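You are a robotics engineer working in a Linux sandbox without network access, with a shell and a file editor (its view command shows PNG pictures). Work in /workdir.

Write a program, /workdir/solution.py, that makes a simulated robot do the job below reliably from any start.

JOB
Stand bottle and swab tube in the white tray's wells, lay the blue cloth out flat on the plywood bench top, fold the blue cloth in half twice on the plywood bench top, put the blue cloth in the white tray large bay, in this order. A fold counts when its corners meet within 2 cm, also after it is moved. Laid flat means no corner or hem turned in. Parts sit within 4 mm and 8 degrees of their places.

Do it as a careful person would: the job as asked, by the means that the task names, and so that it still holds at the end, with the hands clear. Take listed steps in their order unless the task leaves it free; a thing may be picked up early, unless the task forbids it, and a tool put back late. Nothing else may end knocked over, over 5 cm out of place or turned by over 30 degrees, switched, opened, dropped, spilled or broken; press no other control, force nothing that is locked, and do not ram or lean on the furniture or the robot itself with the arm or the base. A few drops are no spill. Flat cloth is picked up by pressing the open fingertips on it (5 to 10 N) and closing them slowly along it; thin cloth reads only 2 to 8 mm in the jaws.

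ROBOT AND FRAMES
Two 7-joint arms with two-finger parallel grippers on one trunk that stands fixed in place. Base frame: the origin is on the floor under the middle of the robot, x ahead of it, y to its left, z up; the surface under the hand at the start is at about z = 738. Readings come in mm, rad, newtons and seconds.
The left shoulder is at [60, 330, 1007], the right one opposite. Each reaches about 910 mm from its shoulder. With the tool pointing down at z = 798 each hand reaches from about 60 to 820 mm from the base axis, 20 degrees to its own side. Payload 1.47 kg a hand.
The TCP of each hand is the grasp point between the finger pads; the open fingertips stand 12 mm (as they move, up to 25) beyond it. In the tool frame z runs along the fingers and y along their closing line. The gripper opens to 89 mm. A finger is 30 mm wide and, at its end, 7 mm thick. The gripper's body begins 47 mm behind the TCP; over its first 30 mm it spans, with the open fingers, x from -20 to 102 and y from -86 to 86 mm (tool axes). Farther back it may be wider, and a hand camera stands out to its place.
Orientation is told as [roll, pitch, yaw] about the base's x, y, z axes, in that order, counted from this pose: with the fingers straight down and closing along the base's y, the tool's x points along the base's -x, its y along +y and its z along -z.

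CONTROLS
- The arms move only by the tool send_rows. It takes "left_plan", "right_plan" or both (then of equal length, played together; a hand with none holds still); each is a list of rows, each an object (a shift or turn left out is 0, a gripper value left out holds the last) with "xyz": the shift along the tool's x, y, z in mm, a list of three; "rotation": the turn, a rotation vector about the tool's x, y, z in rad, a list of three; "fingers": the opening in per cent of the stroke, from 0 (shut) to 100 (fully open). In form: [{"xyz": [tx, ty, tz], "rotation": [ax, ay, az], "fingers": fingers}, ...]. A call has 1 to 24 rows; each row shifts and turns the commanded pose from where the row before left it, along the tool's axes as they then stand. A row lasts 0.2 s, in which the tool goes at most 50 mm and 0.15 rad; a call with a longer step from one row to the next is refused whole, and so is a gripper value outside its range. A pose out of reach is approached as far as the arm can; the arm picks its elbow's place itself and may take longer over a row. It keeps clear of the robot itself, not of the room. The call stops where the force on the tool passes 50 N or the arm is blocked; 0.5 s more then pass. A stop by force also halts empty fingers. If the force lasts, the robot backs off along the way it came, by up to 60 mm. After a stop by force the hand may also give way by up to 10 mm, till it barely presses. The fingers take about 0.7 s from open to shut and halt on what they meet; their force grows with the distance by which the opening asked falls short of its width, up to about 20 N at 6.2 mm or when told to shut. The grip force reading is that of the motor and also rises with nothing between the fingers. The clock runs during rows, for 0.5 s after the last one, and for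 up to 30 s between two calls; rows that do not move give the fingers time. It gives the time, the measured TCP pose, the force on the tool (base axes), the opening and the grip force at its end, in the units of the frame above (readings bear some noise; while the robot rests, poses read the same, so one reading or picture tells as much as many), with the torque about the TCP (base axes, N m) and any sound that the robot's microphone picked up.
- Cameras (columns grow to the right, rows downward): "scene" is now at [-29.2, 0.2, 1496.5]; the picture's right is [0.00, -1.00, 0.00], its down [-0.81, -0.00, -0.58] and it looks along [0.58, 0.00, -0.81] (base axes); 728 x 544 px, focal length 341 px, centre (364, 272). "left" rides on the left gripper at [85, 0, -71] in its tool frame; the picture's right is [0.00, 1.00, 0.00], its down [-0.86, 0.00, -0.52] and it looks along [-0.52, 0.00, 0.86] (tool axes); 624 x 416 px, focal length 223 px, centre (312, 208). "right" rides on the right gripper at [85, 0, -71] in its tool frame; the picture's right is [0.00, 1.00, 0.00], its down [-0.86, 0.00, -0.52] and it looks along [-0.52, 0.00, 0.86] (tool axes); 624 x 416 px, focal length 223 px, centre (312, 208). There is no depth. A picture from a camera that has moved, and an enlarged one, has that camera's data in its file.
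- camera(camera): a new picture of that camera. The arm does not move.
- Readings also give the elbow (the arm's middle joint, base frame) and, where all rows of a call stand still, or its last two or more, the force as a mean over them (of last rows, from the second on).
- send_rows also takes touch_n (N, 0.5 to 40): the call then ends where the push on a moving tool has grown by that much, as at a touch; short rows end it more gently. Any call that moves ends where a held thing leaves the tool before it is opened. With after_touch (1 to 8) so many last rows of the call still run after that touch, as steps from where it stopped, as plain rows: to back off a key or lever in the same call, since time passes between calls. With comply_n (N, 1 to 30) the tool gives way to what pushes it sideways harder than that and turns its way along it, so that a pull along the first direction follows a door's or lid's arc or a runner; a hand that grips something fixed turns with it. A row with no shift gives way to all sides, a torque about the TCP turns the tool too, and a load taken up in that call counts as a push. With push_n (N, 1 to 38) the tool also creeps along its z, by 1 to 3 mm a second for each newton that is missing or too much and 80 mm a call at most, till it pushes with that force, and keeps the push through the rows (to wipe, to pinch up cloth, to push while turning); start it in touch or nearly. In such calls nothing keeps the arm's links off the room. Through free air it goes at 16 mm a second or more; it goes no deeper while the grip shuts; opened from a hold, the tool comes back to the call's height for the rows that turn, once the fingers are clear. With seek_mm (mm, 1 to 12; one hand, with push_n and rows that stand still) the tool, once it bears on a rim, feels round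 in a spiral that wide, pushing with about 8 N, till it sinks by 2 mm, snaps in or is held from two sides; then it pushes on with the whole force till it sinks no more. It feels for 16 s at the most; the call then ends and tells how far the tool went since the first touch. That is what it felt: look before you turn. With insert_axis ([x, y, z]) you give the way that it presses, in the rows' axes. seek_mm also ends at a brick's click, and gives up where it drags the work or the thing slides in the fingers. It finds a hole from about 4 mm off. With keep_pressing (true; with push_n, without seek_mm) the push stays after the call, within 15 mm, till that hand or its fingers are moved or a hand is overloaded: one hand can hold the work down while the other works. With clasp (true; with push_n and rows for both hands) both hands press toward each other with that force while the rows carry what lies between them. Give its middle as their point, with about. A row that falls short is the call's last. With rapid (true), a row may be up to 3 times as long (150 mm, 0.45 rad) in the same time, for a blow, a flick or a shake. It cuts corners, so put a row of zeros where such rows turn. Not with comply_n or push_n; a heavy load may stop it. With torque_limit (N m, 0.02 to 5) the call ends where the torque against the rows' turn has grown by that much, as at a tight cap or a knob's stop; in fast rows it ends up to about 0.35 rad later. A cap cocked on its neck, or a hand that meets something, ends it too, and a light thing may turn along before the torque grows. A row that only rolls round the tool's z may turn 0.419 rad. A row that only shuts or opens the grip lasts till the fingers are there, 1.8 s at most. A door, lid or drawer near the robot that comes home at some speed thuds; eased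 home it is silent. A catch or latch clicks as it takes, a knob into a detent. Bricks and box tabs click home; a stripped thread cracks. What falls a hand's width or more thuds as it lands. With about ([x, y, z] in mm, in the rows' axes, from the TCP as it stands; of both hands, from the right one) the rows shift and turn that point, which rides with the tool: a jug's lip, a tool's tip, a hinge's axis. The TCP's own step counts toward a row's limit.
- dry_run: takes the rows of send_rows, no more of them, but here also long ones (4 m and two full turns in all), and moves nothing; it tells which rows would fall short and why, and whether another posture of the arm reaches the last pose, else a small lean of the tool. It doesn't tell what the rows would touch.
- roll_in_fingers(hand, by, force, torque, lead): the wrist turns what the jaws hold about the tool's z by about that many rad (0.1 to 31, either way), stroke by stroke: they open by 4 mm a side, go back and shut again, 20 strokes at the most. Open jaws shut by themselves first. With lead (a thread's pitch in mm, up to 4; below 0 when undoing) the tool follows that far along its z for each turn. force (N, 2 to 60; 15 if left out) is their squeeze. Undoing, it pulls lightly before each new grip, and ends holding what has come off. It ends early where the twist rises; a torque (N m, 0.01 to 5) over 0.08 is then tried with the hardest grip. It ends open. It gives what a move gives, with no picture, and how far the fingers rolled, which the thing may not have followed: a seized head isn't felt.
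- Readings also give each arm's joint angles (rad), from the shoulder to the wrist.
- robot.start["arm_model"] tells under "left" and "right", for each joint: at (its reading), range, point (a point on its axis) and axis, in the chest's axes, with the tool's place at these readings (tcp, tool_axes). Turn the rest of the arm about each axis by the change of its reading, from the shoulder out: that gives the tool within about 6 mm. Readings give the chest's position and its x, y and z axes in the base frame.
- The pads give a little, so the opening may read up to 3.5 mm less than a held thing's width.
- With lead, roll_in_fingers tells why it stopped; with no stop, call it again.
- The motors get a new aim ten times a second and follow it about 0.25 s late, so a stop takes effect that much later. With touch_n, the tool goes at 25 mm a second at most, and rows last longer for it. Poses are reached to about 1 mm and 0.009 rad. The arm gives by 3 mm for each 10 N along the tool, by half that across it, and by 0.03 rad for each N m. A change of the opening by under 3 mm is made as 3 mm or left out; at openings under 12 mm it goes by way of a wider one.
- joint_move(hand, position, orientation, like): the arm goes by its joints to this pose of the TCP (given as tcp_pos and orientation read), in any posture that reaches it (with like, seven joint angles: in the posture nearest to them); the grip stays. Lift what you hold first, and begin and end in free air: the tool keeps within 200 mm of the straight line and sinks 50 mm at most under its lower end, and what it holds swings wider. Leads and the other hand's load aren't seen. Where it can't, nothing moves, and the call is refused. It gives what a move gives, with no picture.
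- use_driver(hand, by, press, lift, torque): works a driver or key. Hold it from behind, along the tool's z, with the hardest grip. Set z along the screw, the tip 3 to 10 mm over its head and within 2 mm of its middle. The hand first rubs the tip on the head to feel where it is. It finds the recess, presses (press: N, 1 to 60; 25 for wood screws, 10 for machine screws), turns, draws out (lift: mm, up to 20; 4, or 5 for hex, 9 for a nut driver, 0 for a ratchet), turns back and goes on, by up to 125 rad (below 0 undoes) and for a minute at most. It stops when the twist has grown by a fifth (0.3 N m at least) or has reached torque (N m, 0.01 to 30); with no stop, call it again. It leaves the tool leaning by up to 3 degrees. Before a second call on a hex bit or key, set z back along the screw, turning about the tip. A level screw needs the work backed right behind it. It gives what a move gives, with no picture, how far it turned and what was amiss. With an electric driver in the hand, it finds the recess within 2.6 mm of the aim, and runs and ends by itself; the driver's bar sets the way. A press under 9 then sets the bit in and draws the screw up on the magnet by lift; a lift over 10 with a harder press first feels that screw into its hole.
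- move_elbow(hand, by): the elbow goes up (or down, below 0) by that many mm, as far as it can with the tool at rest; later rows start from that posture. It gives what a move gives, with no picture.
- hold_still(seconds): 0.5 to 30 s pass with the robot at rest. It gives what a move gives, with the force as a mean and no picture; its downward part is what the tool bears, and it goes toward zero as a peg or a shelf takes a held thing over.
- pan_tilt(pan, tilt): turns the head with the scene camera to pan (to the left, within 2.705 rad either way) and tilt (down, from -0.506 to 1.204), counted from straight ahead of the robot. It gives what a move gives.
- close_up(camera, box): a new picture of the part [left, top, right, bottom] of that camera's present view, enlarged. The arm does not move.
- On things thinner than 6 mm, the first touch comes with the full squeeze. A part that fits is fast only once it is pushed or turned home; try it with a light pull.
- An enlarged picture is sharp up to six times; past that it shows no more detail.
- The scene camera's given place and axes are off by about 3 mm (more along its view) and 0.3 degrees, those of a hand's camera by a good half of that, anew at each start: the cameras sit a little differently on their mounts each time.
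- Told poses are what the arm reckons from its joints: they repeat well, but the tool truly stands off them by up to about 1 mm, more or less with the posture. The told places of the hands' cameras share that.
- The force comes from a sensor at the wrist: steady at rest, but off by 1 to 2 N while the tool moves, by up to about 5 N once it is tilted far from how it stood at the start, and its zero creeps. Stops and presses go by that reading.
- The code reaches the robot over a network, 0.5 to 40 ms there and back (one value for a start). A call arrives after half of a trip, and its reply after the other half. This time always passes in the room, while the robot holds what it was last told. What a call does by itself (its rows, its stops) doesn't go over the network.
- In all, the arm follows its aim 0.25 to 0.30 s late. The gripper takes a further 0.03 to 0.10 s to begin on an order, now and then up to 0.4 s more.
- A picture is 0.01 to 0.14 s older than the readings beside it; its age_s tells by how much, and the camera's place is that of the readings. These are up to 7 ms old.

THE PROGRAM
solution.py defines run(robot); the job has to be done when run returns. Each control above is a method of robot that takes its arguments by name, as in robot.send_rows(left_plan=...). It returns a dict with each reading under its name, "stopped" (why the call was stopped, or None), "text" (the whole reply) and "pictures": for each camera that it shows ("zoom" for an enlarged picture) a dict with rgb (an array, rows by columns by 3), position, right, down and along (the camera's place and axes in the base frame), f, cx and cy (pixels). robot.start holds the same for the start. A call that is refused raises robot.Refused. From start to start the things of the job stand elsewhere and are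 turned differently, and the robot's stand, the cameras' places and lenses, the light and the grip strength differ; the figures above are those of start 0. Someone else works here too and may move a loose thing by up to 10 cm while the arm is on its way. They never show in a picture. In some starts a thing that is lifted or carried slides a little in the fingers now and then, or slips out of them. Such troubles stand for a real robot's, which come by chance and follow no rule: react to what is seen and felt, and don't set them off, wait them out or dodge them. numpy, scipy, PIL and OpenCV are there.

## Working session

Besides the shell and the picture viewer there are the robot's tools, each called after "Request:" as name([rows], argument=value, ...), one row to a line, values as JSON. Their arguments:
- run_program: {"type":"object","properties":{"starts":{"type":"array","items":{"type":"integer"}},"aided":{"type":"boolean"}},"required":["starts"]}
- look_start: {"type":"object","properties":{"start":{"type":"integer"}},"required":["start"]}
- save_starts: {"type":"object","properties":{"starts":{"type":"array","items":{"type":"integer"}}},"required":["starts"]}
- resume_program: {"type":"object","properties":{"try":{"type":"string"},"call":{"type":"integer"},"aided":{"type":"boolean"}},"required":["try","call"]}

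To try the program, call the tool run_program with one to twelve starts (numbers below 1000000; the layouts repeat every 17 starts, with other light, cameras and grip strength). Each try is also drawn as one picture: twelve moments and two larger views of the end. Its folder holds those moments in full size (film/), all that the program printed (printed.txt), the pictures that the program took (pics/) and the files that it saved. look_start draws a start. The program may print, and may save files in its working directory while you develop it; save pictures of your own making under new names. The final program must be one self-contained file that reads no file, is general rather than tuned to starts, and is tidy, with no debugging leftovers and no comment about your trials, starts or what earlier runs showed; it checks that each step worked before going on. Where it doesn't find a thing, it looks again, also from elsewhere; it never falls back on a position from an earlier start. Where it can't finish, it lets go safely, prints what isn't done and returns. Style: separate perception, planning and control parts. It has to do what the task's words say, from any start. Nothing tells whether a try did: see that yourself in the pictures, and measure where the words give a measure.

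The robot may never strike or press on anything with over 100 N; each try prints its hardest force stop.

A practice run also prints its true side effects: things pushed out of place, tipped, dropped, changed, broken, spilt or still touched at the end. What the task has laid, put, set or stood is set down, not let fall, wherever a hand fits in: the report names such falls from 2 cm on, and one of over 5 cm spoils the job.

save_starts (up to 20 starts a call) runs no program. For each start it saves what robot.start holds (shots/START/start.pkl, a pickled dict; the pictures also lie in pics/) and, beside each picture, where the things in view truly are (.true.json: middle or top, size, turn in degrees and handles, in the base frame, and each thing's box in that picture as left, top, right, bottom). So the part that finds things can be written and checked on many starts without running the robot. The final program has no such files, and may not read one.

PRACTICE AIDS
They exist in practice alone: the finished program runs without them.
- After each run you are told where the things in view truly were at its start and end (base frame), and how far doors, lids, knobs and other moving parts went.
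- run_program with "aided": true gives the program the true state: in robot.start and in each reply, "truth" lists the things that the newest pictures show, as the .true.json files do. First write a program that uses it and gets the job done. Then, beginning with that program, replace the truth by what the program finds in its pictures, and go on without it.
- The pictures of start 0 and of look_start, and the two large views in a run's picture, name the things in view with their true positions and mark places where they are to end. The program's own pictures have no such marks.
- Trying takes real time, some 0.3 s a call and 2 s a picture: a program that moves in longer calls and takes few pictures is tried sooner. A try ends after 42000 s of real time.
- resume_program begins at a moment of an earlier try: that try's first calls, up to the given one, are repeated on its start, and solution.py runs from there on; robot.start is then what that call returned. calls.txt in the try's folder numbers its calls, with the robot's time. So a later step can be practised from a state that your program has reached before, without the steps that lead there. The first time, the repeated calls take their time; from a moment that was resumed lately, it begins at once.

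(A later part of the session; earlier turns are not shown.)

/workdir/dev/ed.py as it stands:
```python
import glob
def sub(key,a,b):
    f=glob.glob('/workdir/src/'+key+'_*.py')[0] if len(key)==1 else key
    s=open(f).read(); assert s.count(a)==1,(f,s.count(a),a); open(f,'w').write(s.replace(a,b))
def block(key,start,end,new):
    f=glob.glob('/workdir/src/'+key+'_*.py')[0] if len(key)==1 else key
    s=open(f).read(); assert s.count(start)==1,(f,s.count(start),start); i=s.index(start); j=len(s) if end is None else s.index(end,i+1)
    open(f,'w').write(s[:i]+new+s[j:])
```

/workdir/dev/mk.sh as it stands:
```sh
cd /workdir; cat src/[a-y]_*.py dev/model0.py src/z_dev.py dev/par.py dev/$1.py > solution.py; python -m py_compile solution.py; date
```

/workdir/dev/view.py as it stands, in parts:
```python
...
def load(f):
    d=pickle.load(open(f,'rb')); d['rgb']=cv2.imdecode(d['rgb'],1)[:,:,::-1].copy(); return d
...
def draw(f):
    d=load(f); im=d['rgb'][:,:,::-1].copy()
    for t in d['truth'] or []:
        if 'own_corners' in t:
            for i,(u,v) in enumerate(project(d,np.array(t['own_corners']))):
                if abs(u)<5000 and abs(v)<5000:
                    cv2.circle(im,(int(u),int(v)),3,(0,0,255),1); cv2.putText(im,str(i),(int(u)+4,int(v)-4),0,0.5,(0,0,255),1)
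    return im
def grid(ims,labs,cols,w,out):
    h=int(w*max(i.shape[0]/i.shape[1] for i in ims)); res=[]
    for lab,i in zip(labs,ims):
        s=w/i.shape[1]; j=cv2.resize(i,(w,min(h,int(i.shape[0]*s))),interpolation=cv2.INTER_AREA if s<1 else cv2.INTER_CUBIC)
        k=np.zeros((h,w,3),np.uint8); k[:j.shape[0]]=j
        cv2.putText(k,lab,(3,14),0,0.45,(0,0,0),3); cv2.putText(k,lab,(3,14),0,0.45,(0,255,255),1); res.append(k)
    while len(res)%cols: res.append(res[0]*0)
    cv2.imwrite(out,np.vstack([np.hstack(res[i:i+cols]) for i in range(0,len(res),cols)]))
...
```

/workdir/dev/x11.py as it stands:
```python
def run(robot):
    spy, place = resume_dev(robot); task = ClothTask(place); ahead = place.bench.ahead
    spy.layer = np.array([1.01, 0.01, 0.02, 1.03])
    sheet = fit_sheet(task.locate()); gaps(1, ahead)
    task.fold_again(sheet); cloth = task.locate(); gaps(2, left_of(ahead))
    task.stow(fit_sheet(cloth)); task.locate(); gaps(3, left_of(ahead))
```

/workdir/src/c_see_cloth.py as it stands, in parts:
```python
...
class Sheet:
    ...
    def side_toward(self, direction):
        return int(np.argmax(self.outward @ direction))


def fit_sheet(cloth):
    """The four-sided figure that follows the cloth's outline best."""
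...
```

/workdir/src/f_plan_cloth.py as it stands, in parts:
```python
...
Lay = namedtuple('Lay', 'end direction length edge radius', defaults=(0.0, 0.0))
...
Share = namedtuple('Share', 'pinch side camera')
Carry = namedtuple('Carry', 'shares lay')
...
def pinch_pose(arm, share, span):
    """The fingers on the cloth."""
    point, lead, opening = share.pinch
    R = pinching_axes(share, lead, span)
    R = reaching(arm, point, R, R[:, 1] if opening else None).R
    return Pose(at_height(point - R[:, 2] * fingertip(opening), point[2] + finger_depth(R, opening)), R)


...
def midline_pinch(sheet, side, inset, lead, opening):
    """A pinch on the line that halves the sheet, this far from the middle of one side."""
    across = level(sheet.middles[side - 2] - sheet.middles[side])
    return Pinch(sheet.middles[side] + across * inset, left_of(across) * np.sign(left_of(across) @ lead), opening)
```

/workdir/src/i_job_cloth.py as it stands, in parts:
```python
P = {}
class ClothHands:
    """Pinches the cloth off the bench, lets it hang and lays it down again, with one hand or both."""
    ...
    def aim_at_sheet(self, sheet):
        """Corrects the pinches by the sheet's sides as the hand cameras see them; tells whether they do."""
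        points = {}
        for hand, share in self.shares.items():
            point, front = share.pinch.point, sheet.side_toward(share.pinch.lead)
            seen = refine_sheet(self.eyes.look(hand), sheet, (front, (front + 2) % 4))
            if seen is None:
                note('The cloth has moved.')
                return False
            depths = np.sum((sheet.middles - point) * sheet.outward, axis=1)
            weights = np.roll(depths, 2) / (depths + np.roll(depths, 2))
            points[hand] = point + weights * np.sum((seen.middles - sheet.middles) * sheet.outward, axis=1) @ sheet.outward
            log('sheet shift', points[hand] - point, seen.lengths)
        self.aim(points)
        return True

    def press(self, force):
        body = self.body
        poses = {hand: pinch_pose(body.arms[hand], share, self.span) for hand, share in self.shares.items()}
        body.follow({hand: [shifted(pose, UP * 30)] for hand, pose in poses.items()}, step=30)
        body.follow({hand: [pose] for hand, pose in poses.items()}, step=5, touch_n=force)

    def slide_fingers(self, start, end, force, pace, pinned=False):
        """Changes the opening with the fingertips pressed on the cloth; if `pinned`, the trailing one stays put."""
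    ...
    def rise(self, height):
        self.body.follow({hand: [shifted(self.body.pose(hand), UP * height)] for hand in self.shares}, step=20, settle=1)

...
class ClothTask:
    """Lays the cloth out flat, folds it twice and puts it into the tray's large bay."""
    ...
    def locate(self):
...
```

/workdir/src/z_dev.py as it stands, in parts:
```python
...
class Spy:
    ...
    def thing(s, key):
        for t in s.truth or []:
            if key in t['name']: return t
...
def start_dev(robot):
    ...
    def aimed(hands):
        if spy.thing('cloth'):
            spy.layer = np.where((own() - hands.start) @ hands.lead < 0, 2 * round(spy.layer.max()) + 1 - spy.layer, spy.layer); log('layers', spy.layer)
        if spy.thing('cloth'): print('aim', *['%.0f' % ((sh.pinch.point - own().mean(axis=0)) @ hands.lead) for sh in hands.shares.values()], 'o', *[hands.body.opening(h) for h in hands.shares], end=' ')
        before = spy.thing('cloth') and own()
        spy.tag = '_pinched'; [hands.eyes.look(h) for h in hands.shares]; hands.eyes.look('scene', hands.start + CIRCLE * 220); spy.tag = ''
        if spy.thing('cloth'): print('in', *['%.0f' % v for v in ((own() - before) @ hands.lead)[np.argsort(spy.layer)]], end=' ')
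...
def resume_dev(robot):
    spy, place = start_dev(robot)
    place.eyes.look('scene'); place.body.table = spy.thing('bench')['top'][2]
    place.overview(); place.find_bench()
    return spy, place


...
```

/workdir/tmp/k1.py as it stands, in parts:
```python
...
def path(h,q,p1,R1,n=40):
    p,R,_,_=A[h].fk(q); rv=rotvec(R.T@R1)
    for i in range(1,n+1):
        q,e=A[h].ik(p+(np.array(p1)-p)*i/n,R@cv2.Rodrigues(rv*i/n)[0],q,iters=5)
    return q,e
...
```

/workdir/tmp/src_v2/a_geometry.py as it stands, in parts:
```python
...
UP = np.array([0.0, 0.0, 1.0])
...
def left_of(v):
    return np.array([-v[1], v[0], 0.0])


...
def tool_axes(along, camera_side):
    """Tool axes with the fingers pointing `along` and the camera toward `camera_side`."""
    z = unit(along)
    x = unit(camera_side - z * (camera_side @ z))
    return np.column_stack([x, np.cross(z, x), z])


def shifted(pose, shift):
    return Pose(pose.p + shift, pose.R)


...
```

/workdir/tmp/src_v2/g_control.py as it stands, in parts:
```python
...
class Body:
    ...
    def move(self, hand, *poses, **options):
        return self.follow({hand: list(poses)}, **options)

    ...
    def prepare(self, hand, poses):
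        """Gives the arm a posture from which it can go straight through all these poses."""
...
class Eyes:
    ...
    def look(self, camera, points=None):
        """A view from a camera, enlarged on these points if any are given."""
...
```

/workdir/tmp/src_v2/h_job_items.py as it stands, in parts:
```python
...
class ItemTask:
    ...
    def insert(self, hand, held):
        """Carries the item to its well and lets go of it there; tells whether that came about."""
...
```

Request:
run_program(starts=[0,1,2,3,4,5,6,7,8,13,15,16], aided=true)

```text
start 0: the program ran to its end; ended at 583 s after 321 calls; force stops 0; side effects: none; picture: runs/035_start0/film.png
truly, at the start (base frame, mm): orange cleaner bottle middle [381.0, -198.0, 757.0], turned -98.0 degrees; green swab tube middle [392.0, -288.0, 751.0], turned -100.0 degrees; blue cloth middle [565.0, -233.0, 760.0], its own corners [[686.0, -295.0, 739.0], [641.0, -213.0, 739.0], [492.0, -171.0, 742.0], [517.0, -290.0, 759.0]], 27% lying open; plywood bench top top [669.0, 214.0, 738.0], turned -89.0 degrees; white tray large bay top [434.0, 308.0, 742.0], turned -89.0 degrees; white cleaning tray middle [471.0, 309.0, 753.0], turned -89.0 degrees
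truly, at the end (base frame, mm): orange cleaner bottle middle [584.0, 365.0, 803.0], turned -78.0 degrees; green swab tube middle [586.0, 257.0, 783.0], turned -19.0 degrees; blue cloth middle [434.0, 292.0, 745.0], its own corners [[352.0, 212.0, 746.0], [356.0, 212.0, 745.0], [353.0, 218.0, 743.0], [354.0, 213.0, 748.0]], 26% lying open; plywood bench top top [669.0, 214.0, 738.0], turned -89.0 degrees; white tray large bay top [434.0, 308.0, 742.0], turned -89.0 degrees; white cleaning tray middle [472.0, 309.0, 753.0], turned -89.0 degrees
[73] The bottle slipped. 27 s 19 s 35 p 71 p 84 D 88 p 93 D 99 z8,6,2,4 diag 472 465 S(1 4 p0) 99 S(0 1 p6) 99 z6,6,2,4 diag 473 470 fold1 aim -2 -2 o 2.6 1.9 in -20 -18 19 18 49 G1 (1 1 1) (-0 5 4) fold2 aim -3 -3 o 3.8 3.8 in -17 -19 16 16 26 G2=10 (-9 5 -2) (-2 6 3) (-1 5 1) stow o 3.5 26 G3=7 (-6 3 -2) (-1 2 3) (-0 4 1)

start 1: the program ran to its end; ended at 843 s after 471 calls; force stops 0; side effects: none; picture: runs/035_start1/film.png
truly, at the start (base frame, mm): orange cleaner bottle middle [436.0, -287.0, 761.0], turned -100.0 degrees; green swab tube middle [441.0, -367.0, 756.0], turned -106.0 degrees; blue cloth middle [597.0, -334.0, 764.0], its own corners [[709.0, -410.0, 744.0], [674.0, -322.0, 744.0], [532.0, -265.0, 745.0], [542.0, -390.0, 755.0]], 26% lying open; plywood bench top top [752.0, 98.0, 743.0], turned -96.0 degrees; white tray large bay top [532.0, 220.0, 747.0], turned -96.0 degrees; white cleaning tray middle [568.0, 216.0, 757.0], turned -96.0 degrees
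truly, at the end (base frame, mm): orange cleaner bottle middle [681.0, 257.0, 805.0], turned -62.0 degrees; green swab tube middle [671.0, 153.0, 786.0], turned -84.0 degrees; blue cloth middle [528.0, 186.0, 754.0], its own corners [[418.0, 141.0, 751.0], [493.0, 94.0, 754.0], [486.0, 84.0, 785.0], [434.0, 132.0, 748.0]], 29% lying open; plywood bench top top [752.0, 98.0, 743.0], turned -96.0 degrees; white tray large bay top [532.0, 220.0, 747.0], turned -96.0 degrees; white cleaning tray middle [568.0, 216.0, 757.0], turned -96.0 degrees
[69] The bottle slipped. 26 s 36 p 81 D 90 p 95 D 95 p 93 D 96 z2,2,2,2 diag 458 443 S(0 13 p0) 92 S(0 0 p30) 97 p 98 D 98 z2,2,2,2 diag 466 452 S(2 14 p0) 98 S(1 2 p6) 99 p 91 D 95 z2,1,4,2 diag 461 436 S(4 0 p0) 93 S(0 9 p15) 99 z2,1,2,2 diag 450 454 fold1 aim 6 6 o 2.0 2.3 in -20 9 18 19 52 G1 (-0 -2 1) (14 9 -7) fold2 aim 2 2 o 2.3 2.3 in -19 -23 20 14 30 G2=108 (-63 87 4) (-42 67 0) (-2 2 13) stow o 3.2 29 G3=89 (-39 79 -3) (-32 63 -6) (11 6 31)

start 2: the program ran to its end; ended at 578 s after 316 calls; force stops 0; side effects: none; picture: runs/035_start2/film.png
truly, at the start (base frame, mm): orange cleaner bottle middle [427.0, -161.0, 760.0], turned -85.0 degrees; green swab tube middle [424.0, -218.0, 754.0], turned -91.0 degrees; blue cloth middle [579.0, -156.0, 762.0], its own corners [[704.0, -212.0, 742.0], [654.0, -131.0, 742.0], [504.0, -99.0, 742.0], [529.0, -219.0, 753.0]], 28% lying open; plywood bench top top [659.0, 296.0, 742.0], turned -86.0 degrees; white tray large bay top [421.0, 378.0, 745.0], turned -86.0 degrees; white cleaning tray middle [457.0, 381.0, 756.0], turned -86.0 degrees
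truly, at the end (base frame, mm): orange cleaner bottle middle [561.0, 439.0, 804.0], turned -54.0 degrees; green swab tube middle [569.0, 336.0, 785.0], turned -62.0 degrees; blue cloth middle [439.0, 345.0, 756.0], its own corners [[420.0, 216.0, 761.0], [438.0, 222.0, 742.0], [332.0, 301.0, 746.0], [352.0, 314.0, 749.0]], 30% lying open; plywood bench top top [659.0, 296.0, 742.0], turned -86.0 degrees; white tray large bay top [421.0, 378.0, 745.0], turned -86.0 degrees; white cleaning tray middle [457.0, 380.0, 756.0], turned -86.0 degrees
[30] uncover 29 s 38 p 36 p 48 p 84 D 92 p 95 D 99 z1,1,1,2 diag 468 471 S(4 4 p0) 99 S(0 0 p10) 99 z1,1,1,1 diag 475 470 fold1 aim -7 -7 o 2.3 2.0 in -22 -22 16 17 52 G1 (-3 -0 1) (-0 3 2) fold2 aim -1 -1 o 2.3 2.0 in -20 -21 15 6 31 G2=130 (-77 105 0) (-76 103 2) (-5 21 24) stow o 7.6 30 G3=132 (-86 100 4) (-98 79 7) (5 18 19)

start 3: the program ran to its end; ended at 461 s after 271 calls; force stops 0; side effects: none; picture: runs/035_start3/film.png
truly, at the start (base frame, mm): orange cleaner bottle middle [358.0, -181.0, 756.0], turned -83.0 degrees; green swab tube middle [299.0, -245.0, 751.0], turned -83.0 degrees; blue cloth middle [484.0, -222.0, 760.0], its own corners [[600.0, -291.0, 738.0], [561.0, -205.0, 738.0], [417.0, -152.0, 738.0], [430.0, -278.0, 743.0]], 26% lying open; plywood bench top top [625.0, 218.0, 738.0], turned -93.0 degrees; white tray large bay top [399.0, 332.0, 742.0], turned -93.0 degrees; white cleaning tray middle [436.0, 329.0, 752.0], turned -93.0 degrees
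truly, at the end (base frame, mm): orange cleaner bottle middle [550.0, 376.0, 802.0], turned -89.0 degrees; green swab tube middle [544.0, 268.0, 782.0], turned -63.0 degrees; blue cloth middle [393.0, 320.0, 745.0], its own corners [[307.0, 249.0, 743.0], [312.0, 248.0, 743.0], [308.0, 250.0, 742.0], [308.0, 254.0, 748.0]], 26% lying open; plywood bench top top [625.0, 218.0, 738.0], turned -93.0 degrees; white tray large bay top [399.0, 332.0, 742.0], turned -93.0 degrees; white cleaning tray middle [436.0, 329.0, 752.0], turned -93.0 degrees; test monitor middle [596.0, -682.0, 834.0], turned -93.0 degrees
[29] uncover 25 s 38 p 63 p 94 D 97 z13,8,1,4 diag 469 450 S(3 4 p0) 97 S(4 2 p11) 99 z8,6,1,3 diag 472 460 fold1 aim -5 -5 o 2.4 2.4 in -23 -23 14 10 51 G1 (1 7 1) (5 10 6) fold2 aim -4 -4 o 4.1 4.1 in -19 -21 26 20 26 G2=13 (-5 5 -1) (-11 8 5) (0 5 0) stow o 4.1 26 G3=7 (-2 4 -1) (-6 4 5) (-1 5 0)

start 4: the program ran to its end; ended at 796 s after 451 calls; force stops 0; side effects: none; picture: runs/035_start4/film.png
truly, at the start (base frame, mm): orange cleaner bottle middle [358.0, -93.0, 751.0], turned -111.0 degrees; green swab tube middle [397.0, -184.0, 745.0], turned -67.0 degrees; blue cloth middle [552.0, -158.0, 754.0], its own corners [[660.0, -241.0, 733.0], [630.0, -152.0, 733.0], [492.0, -84.0, 736.0], [496.0, -205.0, 754.0]], 27% lying open; plywood bench top top [735.0, 262.0, 733.0], turned -99.0 degrees; white tray large bay top [522.0, 398.0, 736.0], turned -99.0 degrees
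truly, at the end (base frame, mm): orange cleaner bottle middle [676.0, 425.0, 796.0], turned -67.0 degrees; blue cloth middle [522.0, 24.0, 734.0], its own corners [[412.0, 234.0, 733.0], [689.0, 102.0, 733.0], [635.0, -184.0, 733.0], [315.0, -88.0, 733.0]], 98% lying open; plywood bench top top [735.0, 262.0, 733.0], turned -99.0 degrees; white cleaning tray middle [558.0, 392.0, 747.0], turned -99.0 degrees
[68] The bottle slipped. 27 s 44 p 65 p 96 D 96 z2,3,2,2 diag 467 403 S(2 6 p0) 96 S(4 25 p10) 99 p 99 D 98 z2,2,2,2 diag 468 424 S(4 4 p0) 98 S(1 24 p0) 98 p 95 D 99 z2,2,2,2 diag 468 418 S(4 4 p0) 99 S(1 24 p4) 100 p 96 D 100 z2,3,2,2 diag 468 425 S(4 2 p0) 100 S(2 25 p0) 99 p 90 D the cloth could not be laid flat

start 5: the program ran to its end; ended at 488 s after 271 calls; force stops 0; side effects: none; picture: runs/035_start5/film.png
truly, at the start (base frame, mm): orange cleaner bottle middle [419.0, -183.0, 762.0], turned -96.0 degrees; green swab tube middle [418.0, -252.0, 756.0], turned -100.0 degrees; blue cloth middle [567.0, -228.0, 765.0], its own corners [[683.0, -296.0, 745.0], [643.0, -211.0, 745.0], [497.0, -161.0, 748.0], [517.0, -281.0, 765.0]], 26% lying open; plywood bench top top [694.0, 213.0, 744.0], turned -92.0 degrees; white tray large bay top [467.0, 321.0, 748.0], turned -92.0 degrees; white cleaning tray middle [503.0, 319.0, 758.0], turned -92.0 degrees; test monitor middle [691.0, -687.0, 840.0], turned -92.0 degrees
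truly, at the end (base frame, mm): orange cleaner bottle middle [611.0, 366.0, 806.0], turned -77.0 degrees; green swab tube middle [607.0, 264.0, 787.0], turned -65.0 degrees; blue cloth middle [457.0, 23.0, 746.0], its own corners [[364.0, -40.0, 745.0], [373.0, -53.0, 745.0], [376.0, -48.0, 745.0], [372.0, -45.0, 745.0]], 27% lying open; plywood bench top top [694.0, 213.0, 744.0], turned -92.0 degrees; white tray large bay top [467.0, 320.0, 748.0], turned -92.0 degrees; white cleaning tray middle [502.0, 319.0, 758.0], turned -92.0 degrees
27 s 41 p 89 D 94 p 97 D 99 z2,13,2,4 diag 471 457 S(5 4 p0) 99 S(0 0 p8) 95 z2,11,2,3 diag 447 472 fold1 aim -3 -3 o 2.0 2.4 in -18 -17 14 17 50 G1 (2 4 2) (2 7 0) fold2 aim -1 -1 o 3.3 4.0 in -20 -21 41 18 27 G2=16 (-4 5 0) (-8 12 0) (5 3 0) stow o 2.0 27 G3=16 (-3 4 0) (-8 12 0) (5 3 0)

start 6: the program ran to its end; ended at 672 s after 372 calls; force stops 1, the hardest at 74 N; side effects: none; picture: runs/035_start6/film.png
truly, at the start (base frame, mm): orange cleaner bottle middle [508.0, -157.0, 752.0], turned -86.0 degrees; green swab tube middle [486.0, -221.0, 746.0], turned -71.0 degrees; blue cloth middle [656.0, -151.0, 754.0], its own corners [[784.0, -202.0, 734.0], [731.0, -123.0, 734.0], [580.0, -96.0, 734.0], [609.0, -219.0, 737.0]], 28% lying open; plywood bench top top [723.0, 304.0, 734.0], turned -84.0 degrees; white tray large bay top [482.0, 379.0, 737.0], turned -84.0 degrees; white cleaning tray middle [519.0, 383.0, 748.0], turned -84.0 degrees
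truly, at the end (base frame, mm): orange cleaner bottle middle [625.0, 448.0, 798.0], turned -56.0 degrees; green swab tube middle [636.0, 340.0, 778.0], turned -87.0 degrees; blue cloth middle [476.0, 368.0, 740.0], its own corners [[403.0, 280.0, 740.0], [404.0, 284.0, 738.0], [398.0, 290.0, 738.0], [406.0, 282.0, 741.0]], 26% lying open; plywood bench top top [723.0, 304.0, 734.0], turned -84.0 degrees; white tray large bay top [482.0, 379.0, 737.0], turned -84.0 degrees; white cleaning tray middle [519.0, 383.0, 748.0], turned -84.0 degrees
[30] uncover 29 s 46 p 56 p 87 D 88 p 84 D 96 z1,1,1,1 diag 465 454 S(4 7 p0) 97 S(inf inf p8) 92 p 96 D 98 z1,1,1,1 diag 462 469 S(7 0 p0) 97 S(0 3 p7) 98 z1,1,1,1 diag 468 472 fold1 aim -5 -5 o 2.4 1.5 in -21 -21 18 20 50 G1 (-2 1 1) (1 3 1) fold2 aim -6 -6 o 2.8 4.1 in -22 -26 16 17 25 G2=12 (-9 7 0) (-0 2 3) (3 3 2) stow o 3.6 26 G3=11 (-7 5 0) (2 -2 3) (4 1 2)

start 7: the program ran to its end; ended at 509 s after 286 calls; force stops 0; side effects: none; picture: runs/035_start7/film.png
truly, at the start (base frame, mm): orange cleaner bottle middle [447.0, -130.0, 765.0], turned -78.0 degrees; green swab tube middle [469.0, -234.0, 759.0], turned -100.0 degrees; blue cloth middle [622.0, -159.0, 768.0], its own corners [[745.0, -218.0, 747.0], [698.0, -137.0, 747.0], [548.0, -99.0, 749.0], [576.0, -217.0, 767.0]], 27% lying open; plywood bench top top [716.0, 290.0, 746.0], turned -87.0 degrees; white tray large bay top [479.0, 379.0, 750.0], turned -87.0 degrees; white cleaning tray middle [517.0, 381.0, 761.0], turned -87.0 degrees
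truly, at the end (base frame, mm): orange cleaner bottle middle [630.0, 441.0, 812.0], turned -76.0 degrees; green swab tube middle [634.0, 330.0, 792.0], turned -74.0 degrees; blue cloth middle [475.0, 373.0, 753.0], its own corners [[401.0, 288.0, 752.0], [402.0, 295.0, 751.0], [399.0, 287.0, 754.0], [404.0, 290.0, 753.0]], 26% lying open; plywood bench top top [716.0, 290.0, 746.0], turned -87.0 degrees; white tray large bay top [479.0, 379.0, 750.0], turned -87.0 degrees; white cleaning tray middle [517.0, 381.0, 761.0], turned -87.0 degrees
27 s 35 p 44 p 87 D 89 p 95 D 98 z1,1,1,9 diag 474 454 S(8 4 p0) 98 S(0 0 p5) 99 z1,1,1,7 diag 474 463 fold1 aim -1 -1 o 2.4 2.4 in -20 -19 20 19 50 G1 (-2 -5 1) (5 -5 0) fold2 aim -6 -6 o 3.6 2.8 in -22 -21 18 17 26 G2=12 (-8 -0 -1) (3 4 1) (1 -3 0) stow o 3.6 26 G3=9 (-7 -1 -1) (1 2 2) (-2 -3 1)

start 8: the program ran to its end; ended at 547 s after 295 calls; force stops 0; side effects: none; picture: runs/035_start8/film.png
truly, at the start (base frame, mm): orange cleaner bottle middle [425.0, -215.0, 756.0], turned -84.0 degrees; green swab tube middle [396.0, -309.0, 751.0], turned -80.0 degrees; blue cloth middle [583.0, -224.0, 759.0], its own corners [[711.0, -269.0, 738.0], [655.0, -192.0, 738.0], [505.0, -176.0, 738.0], [541.0, -291.0, 747.0]], 27% lying open; plywood bench top top [624.0, 234.0, 738.0], turned -81.0 degrees; white tray large bay top [379.0, 295.0, 742.0], turned -81.0 degrees; white cleaning tray middle [415.0, 301.0, 752.0], turned -81.0 degrees
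truly, at the end (base frame, mm): orange cleaner bottle middle [517.0, 371.0, 802.0], turned -35.0 degrees; green swab tube middle [531.0, 265.0, 783.0], turned -17.0 degrees; blue cloth middle [375.0, 284.0, 745.0], its own corners [[311.0, 197.0, 747.0], [310.0, 192.0, 746.0], [312.0, 195.0, 745.0], [309.0, 197.0, 742.0]], 27% lying open; plywood bench top top [624.0, 234.0, 738.0], turned -81.0 degrees; white tray large bay top [376.0, 296.0, 742.0], turned -82.0 degrees; white cleaning tray middle [413.0, 302.0, 752.0], turned -82.0 degrees
27 s 44 p 50 p 80 D 91 p 97 D 98 z1,6,12,1 diag 466 453 S(4 5 p0) 98 S(0 0 p12) 99 z1,9,8,1 diag 463 472 fold1 aim -4 -4 o 2.4 1.9 in -20 -21 15 18 51 G1 (3 0 2) (0 5 2) fold2 aim -3 -3 o 4.3 4.0 in -21 -21 39 22 26 G2=5 (-2 4 -3) (-1 1 2) (4 3 2) stow o 4.0 27 G3=5 (-2 3 -3) (-2 1 2) (3 2 1)

start 13: the program ran to its end; ended at 605 s after 332 calls; force stops 1, the hardest at 54 N; side effects: none; picture: runs/035_start13/film.png
truly, at the start (base frame, mm): orange cleaner bottle middle [476.0, -141.0, 756.0], turned -92.0 degrees; green swab tube middle [454.0, -210.0, 750.0], turned -75.0 degrees; blue cloth middle [639.0, -135.0, 757.0], its own corners [[770.0, -172.0, 738.0], [710.0, -98.0, 738.0], [558.0, -88.0, 738.0], [600.0, -204.0, 744.0]], 28% lying open; plywood bench top top [658.0, 326.0, 737.0], turned -78.0 degrees; white tray large bay top [410.0, 375.0, 741.0], turned -78.0 degrees; white cleaning tray middle [447.0, 383.0, 752.0], turned -78.0 degrees
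truly, at the end (base frame, mm): orange cleaner bottle middle [548.0, 458.0, 803.0], turned -61.0 degrees; green swab tube middle [566.0, 352.0, 783.0], turned -71.0 degrees; blue cloth middle [427.0, 351.0, 749.0], its own corners [[415.0, 245.0, 784.0], [430.0, 239.0, 764.0], [326.0, 289.0, 744.0], [330.0, 284.0, 750.0]], 30% lying open; plywood bench top top [658.0, 326.0, 737.0], turned -78.0 degrees; white tray large bay top [408.0, 377.0, 741.0], turned -79.0 degrees; white cleaning tray middle [445.0, 384.0, 752.0], turned -79.0 degrees
28 s 35 p 71 p 96 D 97 z2,6,2,19 diag 469 457 S(6 4 p0) 97 S(inf inf p13) 96 p 96 D 96 z2,3,2,17 diag 460 471 S(1 1 p0) 97 S(3 0 p8) 98 z2,2,2,9 diag 464 474 fold1 aim -4 -4 o 2.4 2.4 in -19 -19 18 17 51 G1 (-0 -3 1) (4 -1 5) fold2 aim -4 -4 o 2.4 4.4 in -14 -26 19 8 30 G2=123 (-68 103 2) (-53 96 8) (-7 15 6) stow o 2.0 30 G3=115 (-71 91 -20) (-65 88 -14) (-9 13 20)

start 15: the program ran to its end; ended at 601 s after 329 calls; force stops 0; side effects: none; picture: runs/035_start15/film.png
truly, at the start (base frame, mm): orange cleaner bottle middle [358.0, -112.0, 751.0], turned -103.0 degrees; green swab tube middle [355.0, -205.0, 745.0], turned -83.0 degrees; blue cloth middle [518.0, -154.0, 753.0], its own corners [[633.0, -227.0, 733.0], [596.0, -140.0, 733.0], [452.0, -79.0, 737.0], [460.0, -209.0, 740.0]], 28% lying open; plywood bench top top [666.0, 281.0, 732.0], turned -94.0 degrees; white tray large bay top [442.0, 399.0, 736.0], turned -94.0 degrees; white cleaning tray middle [480.0, 396.0, 747.0], turned -94.0 degrees
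truly, at the end (base frame, mm): orange cleaner bottle middle [596.0, 439.0, 797.0], turned -69.0 degrees; green swab tube middle [588.0, 331.0, 778.0], turned -70.0 degrees; blue cloth middle [436.0, 392.0, 739.0], its own corners [[355.0, 313.0, 738.0], [355.0, 323.0, 737.0], [349.0, 317.0, 744.0], [351.0, 313.0, 744.0]], 27% lying open; plywood bench top top [666.0, 281.0, 732.0], turned -94.0 degrees; white tray large bay top [442.0, 398.0, 736.0], turned -95.0 degrees; white cleaning tray middle [480.0, 395.0, 747.0], turned -95.0 degrees; test monitor middle [623.0, -618.0, 829.0], turned -94.0 degrees
28 s 39 p 68 p 95 D 96 z2,6,2,4 diag 461 461 S(inf inf p0) 94 S(1 0 p24) 98 p 98 D 99 z2,2,2,2 diag 469 469 S(1 6 p0) 99 S(2 0 p8) 99 z2,2,2,2 diag 469 472 fold1 aim -4 -4 o 2.3 2.1 in -21 -17 18 16 51 G1 (1 2 0) (-2 -2 1) fold2 aim -1 -1 o 3.1 3.6 in -24 -25 24 16 26 G2=23 (-17 5 0) (-1 9 5) (6 4 7) stow o 4.4 27 G3=11 (-10 1 -1) (-4 6 6) (0 4 6)

start 16: the program ran to its end; ended at 518 s after 277 calls; force stops 0; side effects: none; picture: runs/035_start16/film.png
truly, at the start (base frame, mm): orange cleaner bottle middle [400.0, -189.0, 758.0], turned -94.0 degrees; green swab tube middle [409.0, -248.0, 753.0], turned -84.0 degrees; blue cloth middle [558.0, -215.0, 761.0], its own corners [[684.0, -268.0, 741.0], [632.0, -189.0, 741.0], [481.0, -158.0, 743.0], [514.0, -277.0, 757.0]], 27% lying open; plywood bench top top [631.0, 238.0, 740.0], turned -85.0 degrees; white tray large bay top [391.0, 316.0, 744.0], turned -85.0 degrees; white cleaning tray middle [427.0, 320.0, 754.0], turned -85.0 degrees
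truly, at the end (base frame, mm): orange cleaner bottle middle [534.0, 385.0, 803.0], turned -15.0 degrees; green swab tube middle [543.0, 282.0, 784.0], turned -30.0 degrees; blue cloth middle [402.0, 297.0, 750.0], its own corners [[394.0, 192.0, 787.0], [303.0, 242.0, 744.0], [328.0, 209.0, 751.0], [394.0, 193.0, 784.0]], 30% lying open; plywood bench top top [631.0, 238.0, 740.0], turned -85.0 degrees; white tray large bay top [392.0, 321.0, 744.0], turned -85.0 degrees; white cleaning tray middle [428.0, 324.0, 754.0], turned -85.0 degrees
28 s 35 p 45 p 78 p 95 D 97 z2,2,3,5 diag 469 458 S(4 2 p0) 97 S(3 1 p10) 98 z2,2,4,4 diag 472 463 fold1 aim -5 -5 o 2.3 2.3 in -19 -21 42 15 53 G1 (4 13 -4) (-17 15 4) fold2 aim -5 -5 o 2.0 3.2 in -20 -29 25 20 30 G2=103 (-35 61 -2) (-61 80 -3) (-1 -3 4) stow o 10.4 30 G3=104 (-21 65 -33) (-56 87 -40) (1 0 3)
```

```bash
cd /workdir && cat > dev/p2.py <<'E'
"""p2.py run name starts: pictures after the last action of that name"""
import sys,os,glob,pickle; sys.path.insert(0,'dev')
import view
run,name,offs,w=sys.argv[1],sys.argv[2],[int(v) for v in sys.argv[3].split(',')],int(sys.argv[4]); fs=[]
for s in sys.argv[5:]:
    s,_,which=s.partition(':'); D=f'runs/{run}_start{s}'
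    k=[int(a[-7:-4]) for a in sorted(glob.glob(D+'/act*.pkl')) if pickle.load(open(a,'rb'))['name']==name][int(which or -1)]
    fs+=[(glob.glob(D+'/snap%03d*'%(k+o)) or sorted(glob.glob(D+'/snap*')))[-1] for o in offs]
view.grid([view.draw(f) for f in fs],[f.split('/')[1][9:]+' '+os.path.basename(f)[4:-4] for f in fs],len(offs),w,'tmp/a.png')
E
python dev/p2.py 035 fold2 3,6,7 520 1 2 13 16
```

```text
(no output)
```

View /workdir/tmp/a.png

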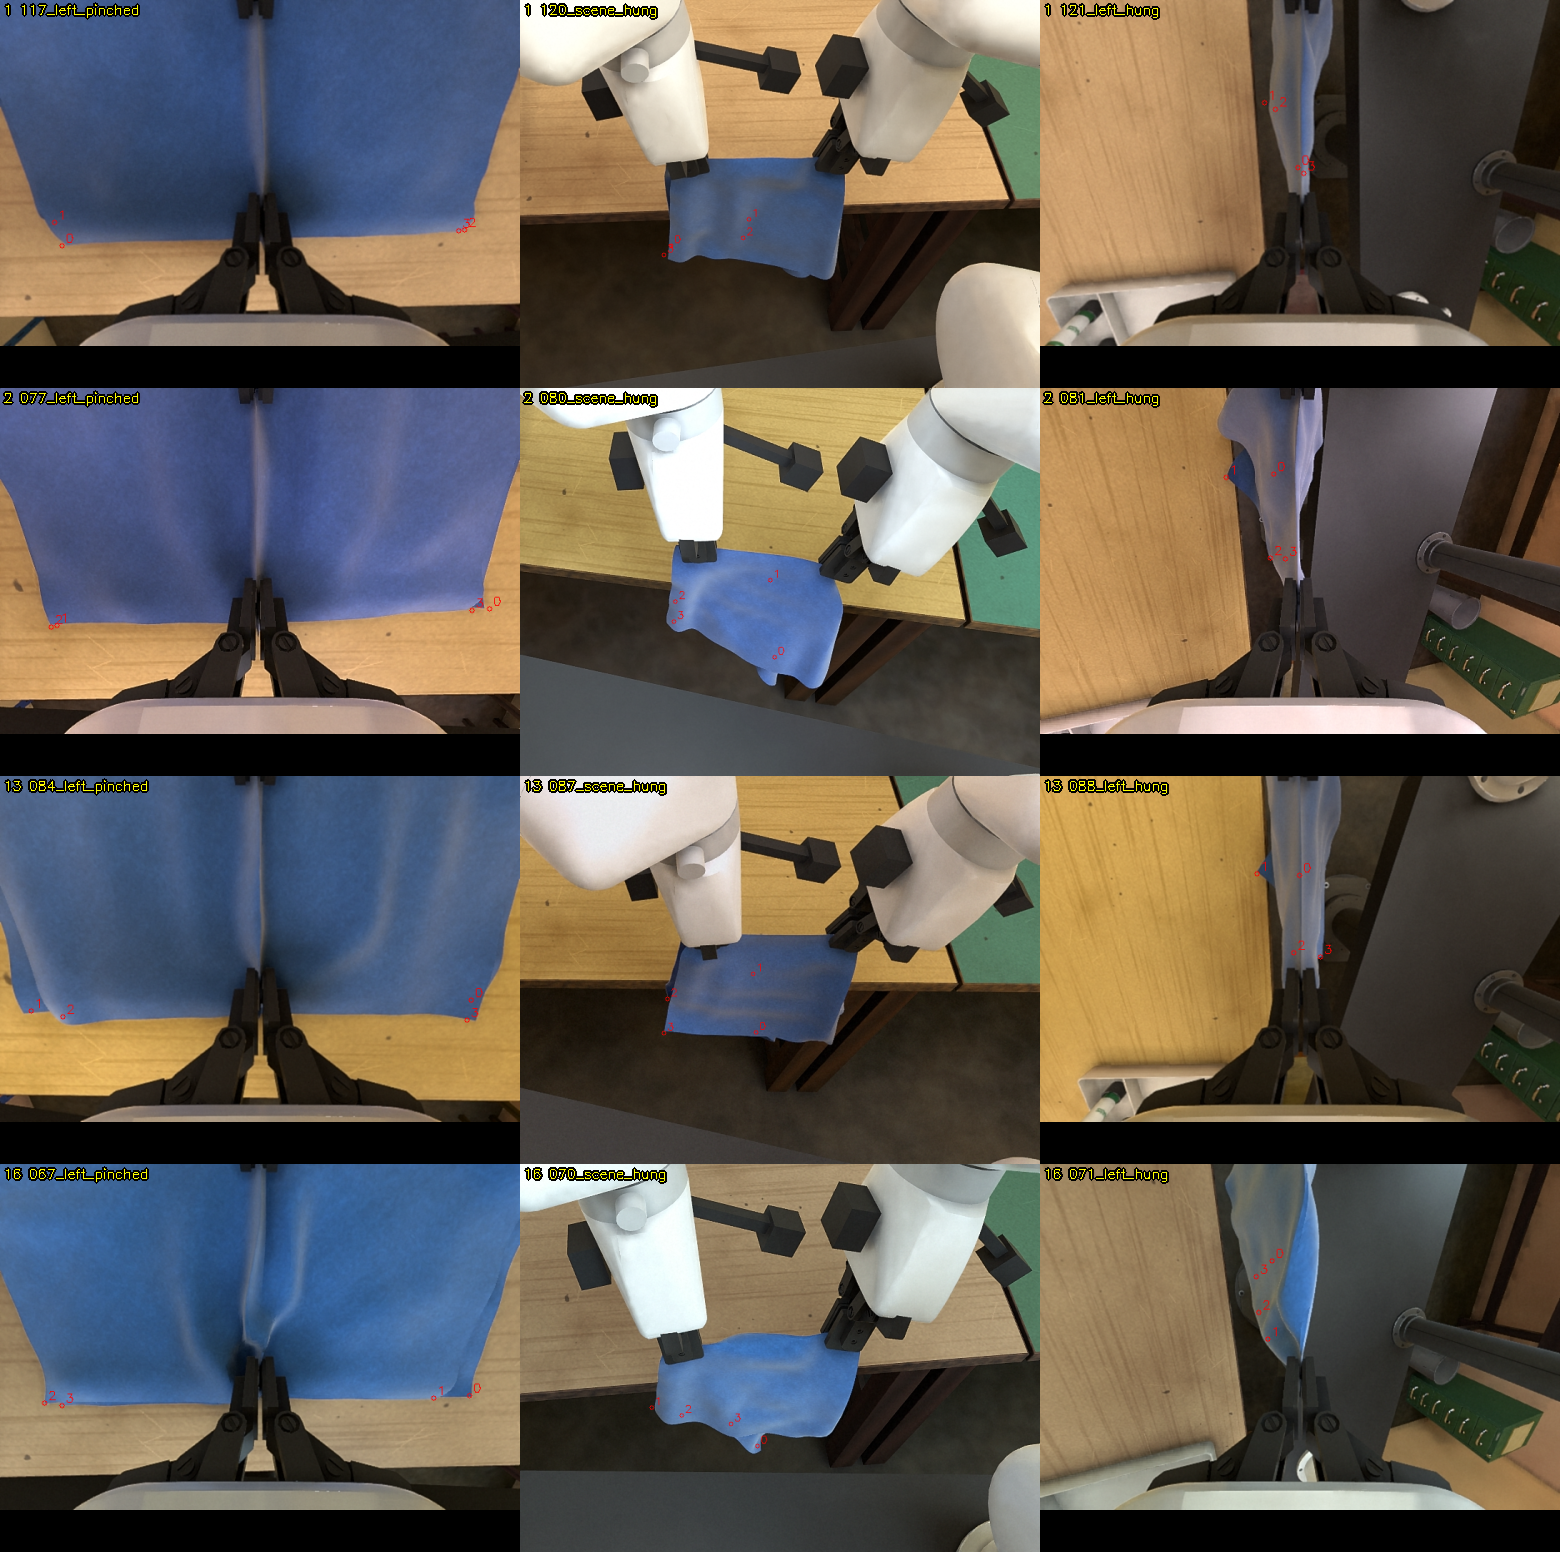

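```bash
cd /workdir && grep -n -B8 "fold2" runs/035_start2/log.txt | cut -c1-150; grep -n "camera\|close_up" runs/035_start2/calls.txt | sed -n '72,76p'
for s in 0 1 2 3 5 6 7 8 13 15 16; do echo -n "$s: "; grep -A30 "fold2" runs/035_start$s/log.txt | grep "balance\|pinched\|sheet shift" | cut -c7-170 | sed 's/np.float64//g; s/sheet shift//; s/\] \[[^]]*\]$/]/' | tr '\n' ' '; echo; done
cat > dev/x12.py <<'E'
def run(robot):
    global pinching_axes
    spy, place = resume_dev(robot); task = ClothTask(place); ahead = place.bench.ahead; left = left_of(ahead); body = place.body
    sheet = fit_sheet(task.locate()); side = sheet.side_toward(-ahead); P['balance'] = 0
    def own(): place.eyes.look('left'); return np.array(spy.thing('cloth')['own_corners'])
    for pos, inset, force, tilt, opening, pace in TRIALS:
        def pinching_axes(share, lead, span, tilt=tilt): return tool_axes(-UP * np.cos(tilt) + ahead * np.sin(tilt), ahead)
        pinch = midline_pinch(sheet, side, inset, left, opening); pinch = pinch._replace(point=pinch.point + left * pos)
        hands = ClothHands(place, Carry({'left': Share(pinch, 1, -1)}, Lay(pinch.point, left, 0)))
        pose = pinch_pose(body.arms['left'], hands.shares['left'], 0)
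        body.prepare('left', [shifted(pose, UP * 50)]); body.move('left', shifted(pose, UP * 50), opening=opening)
        a = own(); hands.press(force); hands.slide_fingers(opening, 12, force, pace); b = own()
        d = (b - a) @ left; order = np.argsort(a @ left); 
        print((pos, inset, force, tilt, opening, pace), 'top %.0f bottom %.0f' % (abs(d[TOP[0]] - d[TOP[1]]), abs(d[BOT[0]] - d[BOT[1]])), 'z %.1f' % (body.pose('left').p[2] - body.table), '|', end=' ')
        hands.slide_fingers(12, opening + 2, force, 6); hands.rise(40)
TOP, BOT = (2, 3), (0, 1)
TRIALS = [(0, 25, 7, .26, 46, 3.5), (80, 25, 14, .26, 46, 3.5), (-80, 25, 3, .26, 46, 3.5), (40, 25, 7, 0, 46, 3.5), (-40, 25, 14, 0, 46, 3.5), (110, 25, 3, 0, 46, 3.5), (-110, 25, 22, .26, 46, 3.5), (5, 25, 14, .26, 46, 3.5), (75, 25, 7, .26, 46, 3.5), (-75, 25, 7, .26, 46, 12)]
E
grep "layers" runs/035_start2/log.txt; bash dev/mk.sh x12
```

```text
619-       left [523.2, 150.2, 1010.7] F [-0.2, 0.1, -0.2] o 59.9 0.0 q [0.2, 0.1, 0.2, 1.8, -0.0, 1.2, 2.0]
620-       right [544.7, -140.3, 1011.5] F [0.4, 0.1, -0.1] o 60.5 0.0 q [0.4, 0.1, -0.1, 1.7, 0.0, 1.3, -1.3]
621-271 send_rows t=506.1 wall 2.7 {'left_plan': 18, 'right_plan': 18} 
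622-       left [329.5, 479.4, 1011.2] F [-0.1, -0.3, 0.2] o 59.9 0.0 q [0.1, -0.7, -0.5, 2.4, -0.3, 1.3, -1.0]
623-       right [329.1, -479.6, 1009.1] F [0.4, 0.0, -0.3] o 60.5 0.0 q [0.0, -0.6, -0.4, 2.4, -0.2, 1.3, -1.0]
624-272 close_up scene snap 73 wall 0.7
625-273 close_up scene snap 74 wall 0.6
626-   >> state A 0.49 [334.3 163.8 332.7 163.2] [3.3 4.1] [[368.0, -174.0, 745.0], [346.0, 158.0, 745.0], [346.0, 161.0, 747.0], [371.0, -174.0, 746.
627:   >> #74 0.52 fold2 1.00 lr dir 4
266:266 492.3 s camera
272:272 506.1 s close_up
273:273 506.2 s close_up
276:276 513.8 s camera
277:277 513.9 s camera
0:  [-3.2  3.2  0. ]  [-5.6  4.7  0. ] balance [('left', [111.0, -66.0, 20.0], [0.4, -0.5, -4.1], (2.7)), ('right', [-56.0, 8.0, 25.0], [-1.3, 0.8, -3.6], (1.9))] pinched [3.8, 3.8] 
1:  [2.5 6.  0. ]  [2.2 8.3 0. ] balance [('left', [27.0, -75.0, 17.0], [0.9, -0.9, -6.8], (-0.4)), ('right', [-82.0, 31.0, 31.0], [-2.7, 1.3, -5.9], (0.5))] pinched [2.3, 2.3] 
2:  [ 1.8 -6.9  0. ]  [ 4.5 -6.4  0. ] balance [('left', [75.0, -105.0, 19.0], [0.2, -1.0, -8.1], (0.8)), ('right', [-103.0, 93.0, 27.0], [-2.6, 1.1, -7.2], (-0.3))] pinched [2.3, 2.0] 
3:  [-2.8 -2.4  0. ]  [-0.6 -1.7  0. ] balance [('left', [83.0, -85.0, 23.0], [0.2, -0.2, -3.0], (2.1)), ('right', [-107.0, 76.0, 49.0], [-3.0, 1.2, -7.3], (0.3))] pinched [4.1, 4.1] 
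5:  [-11.7   1.4   0. ]  [-10.8   0.5   0. ] balance [('left', [-114.0, -28.0, 1.0], [-0.2, -0.5, -5.5], (0.9)), ('right', [-44.0, 51.0, 22.0], [-1.8, 0.8, -5.0], (1.7))] pinched [3.3, 4.0] 
6:  [-3.1 -6.2  0. ]  [-1. -3.  0.] balance [('left', [22.0, -17.0, 6.0], [-0.0, -0.3, -1.7], (4.6)), ('right', [-155.0, 90.0, 58.0], [-3.0, 1.0, -6.7], (-0.1))] pinched [2.8, 4.1] 
7:  [-1. -6.  0.]  [-1.3 -3.3  0. ] balance [('left', [65.0, -148.0, 8.0], [0.7, -1.3, -7.5], (0.6)), ('right', [-21.0, 49.0, 6.0], [-3.2, 1.0, -6.7], (-0.7))] pinched [3.6, 2.8] 
8:  [-3.3 -1.   0. ]  [-1.7 -0.5  0. ] balance [('left', [159.0, -158.0, 40.0], [0.9, -1.6, -9.6], (0.1)), ('right', [-5.0, 20.0, -9.0], [-1.2, 0.4, -3.7], (1.8))] pinched [4.3, 4.0] 
13:  [-4.2 -1.4  0. ]  [-5.5 -2.3  0. ] balance [('left', [117.0, -145.0, 53.0], [1.6, -2.2, -9.9], (-0.4)), ('right', [-30.0, 44.0, 8.0], [-3.1, 0.9, -6.0], (0.6))] pinched [2.4, 4.4] 
15:  [ 0.3 -2.   0. ]  [ 1.8 -0.2  0. ] balance [('left', [16.0, -42.0, 4.0], [0.4, -0.9, -6.8], (1.0)), ('right', [13.0, 99.0, -24.0], [-2.3, 1.0, -7.0], (0.3))] pinched [3.1, 3.6] 
16:  [2.8 4.9 0. ]  [6.8 5.2 0. ] balance [('left', [71.0, -46.0, 17.0], [0.2, -0.4, -5.3], (2.0)), ('right', [-42.0, 7.0, 41.0], [-2.6, 1.4, -8.0], (0.2))] pinched [2.0, 3.2] 
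   >> layers [0. 0. 1. 1.]
   >> layers [3. 0. 1. 2.]
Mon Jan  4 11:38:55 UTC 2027
```

Request:
resume_program(try="035_start2", call=271, aided=true)

```text
start 2: the program ran to its end; ended at 649 s after 88 calls; force stops 0; side effects: none; picture: runs/036_start2/film.png
truly, at the start (base frame, mm): orange cleaner bottle middle [427.0, -161.0, 760.0], turned -85.0 degrees; green swab tube middle [424.0, -218.0, 754.0], turned -91.0 degrees; blue cloth middle [579.0, -156.0, 762.0], its own corners [[704.0, -212.0, 742.0], [654.0, -131.0, 742.0], [504.0, -99.0, 742.0], [529.0, -219.0, 753.0]], 28% lying open; plywood bench top top [659.0, 296.0, 742.0], turned -86.0 degrees; white tray large bay top [421.0, 378.0, 745.0], turned -86.0 degrees; white cleaning tray middle [457.0, 381.0, 756.0], turned -86.0 degrees
truly, at the end (base frame, mm): orange cleaner bottle middle [561.0, 439.0, 804.0], turned -54.0 degrees; green swab tube middle [569.0, 336.0, 785.0], turned -62.0 degrees; blue cloth middle [420.0, -10.0, 745.0], its own corners [[353.0, -168.0, 749.0], [317.0, 116.0, 751.0], [316.0, 124.0, 749.0], [354.0, -157.0, 745.0]], 48% lying open; plywood bench top top [659.0, 296.0, 742.0], turned -86.0 degrees; white tray large bay top [421.0, 378.0, 745.0], turned -86.0 degrees
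50 (0, 25, 7, 0.26, 46, 3.5) top 47 bottom 38 z 29.5 | (80, 25, 14, 0.26, 46, 3.5) top 35 bottom 23 z 29.3 | (-80, 25, 3, 0.26, 46, 3.5) top 15 bottom 1 z 29.7 | (40, 25, 7, 0, 46, 3.5) top 15 bottom 1 z 26.5 | (-40, 25, 14, 0, 46, 3.5) top 30 bottom 29 z 26.7 | (110, 25, 3, 0, 46, 3.5) top 25 bottom 4 z 26.6 | (-110, 25, 22, 0.26, 46, 3.5) top 15 bottom 21 z 29.0 | (5, 25, 14, 0.26, 46, 3.5) top 16 bottom 25 z 29.1 | (75, 25, 7, 0.26, 46, 3.5) top 17 bottom 20 z 28.5 | (-75, 25, 7, 0.26, 46, 12) top 10 bottom 5 z 29.2 |
```

```bash
cd /workdir && python - <<'E'
import sys; sys.path.insert(0,'dev')
from ed import *
sub('z',"spy.layer = np.where((own() - hands.start) @ hands.lead < 0, 2 * round(spy.layer.max()) + 1 - spy.layer, spy.layer)","spy.layer = np.where((own() - hands.start) @ hands.lead < 0, round(spy.layer.max()) + 1 + spy.layer, round(spy.layer.max()) - spy.layer)")
sub('dev/x11.py',"spy.layer = np.array([1.01, 0.01, 0.02, 1.03])","spy.layer = np.array([0.0, 0.01, 1.02, 1.03]); P.update(force2=14, force3=12)")
E
bash dev/mk.sh x11
```

```text
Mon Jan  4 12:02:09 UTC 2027
```

Request:
resume_program(try="035_start2", call=271, aided=true)

```text
start 2: the program ran to its end; ended at 585 s after 51 calls; force stops 0; side effects: none; picture: runs/037_start2/film.png
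truly, at the start (base frame, mm): orange cleaner bottle middle [427.0, -161.0, 760.0], turned -85.0 degrees; green swab tube middle [424.0, -218.0, 754.0], turned -91.0 degrees; blue cloth middle [579.0, -156.0, 762.0], its own corners [[704.0, -212.0, 742.0], [654.0, -131.0, 742.0], [504.0, -99.0, 742.0], [529.0, -219.0, 753.0]], 28% lying open; plywood bench top top [659.0, 296.0, 742.0], turned -86.0 degrees; white tray large bay top [421.0, 378.0, 745.0], turned -86.0 degrees; white cleaning tray middle [457.0, 381.0, 756.0], turned -86.0 degrees
truly, at the end (base frame, mm): orange cleaner bottle middle [561.0, 439.0, 804.0], turned -54.0 degrees; green swab tube middle [569.0, 336.0, 785.0], turned -62.0 degrees; blue cloth middle [435.0, 356.0, 752.0], its own corners [[414.0, 241.0, 791.0], [422.0, 242.0, 764.0], [327.0, 300.0, 746.0], [340.0, 313.0, 747.0]], 30% lying open; plywood bench top top [659.0, 296.0, 742.0], turned -86.0 degrees; white tray large bay top [421.0, 378.0, 745.0], turned -86.0 degrees; white cleaning tray middle [457.0, 380.0, 756.0], turned -86.0 degrees
50 G1 (-2 8 -1) (-10 14 -4) fold2 aim 3 3 o 2.3 3.2 in -28 -20 12 18 31 G2=115 (58 -99 0) (62 -95 5) (2 -9 1) stow o 12.8 30 G3=111 (65 -91 18) (65 -83 45) (-12 -14 1)
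```

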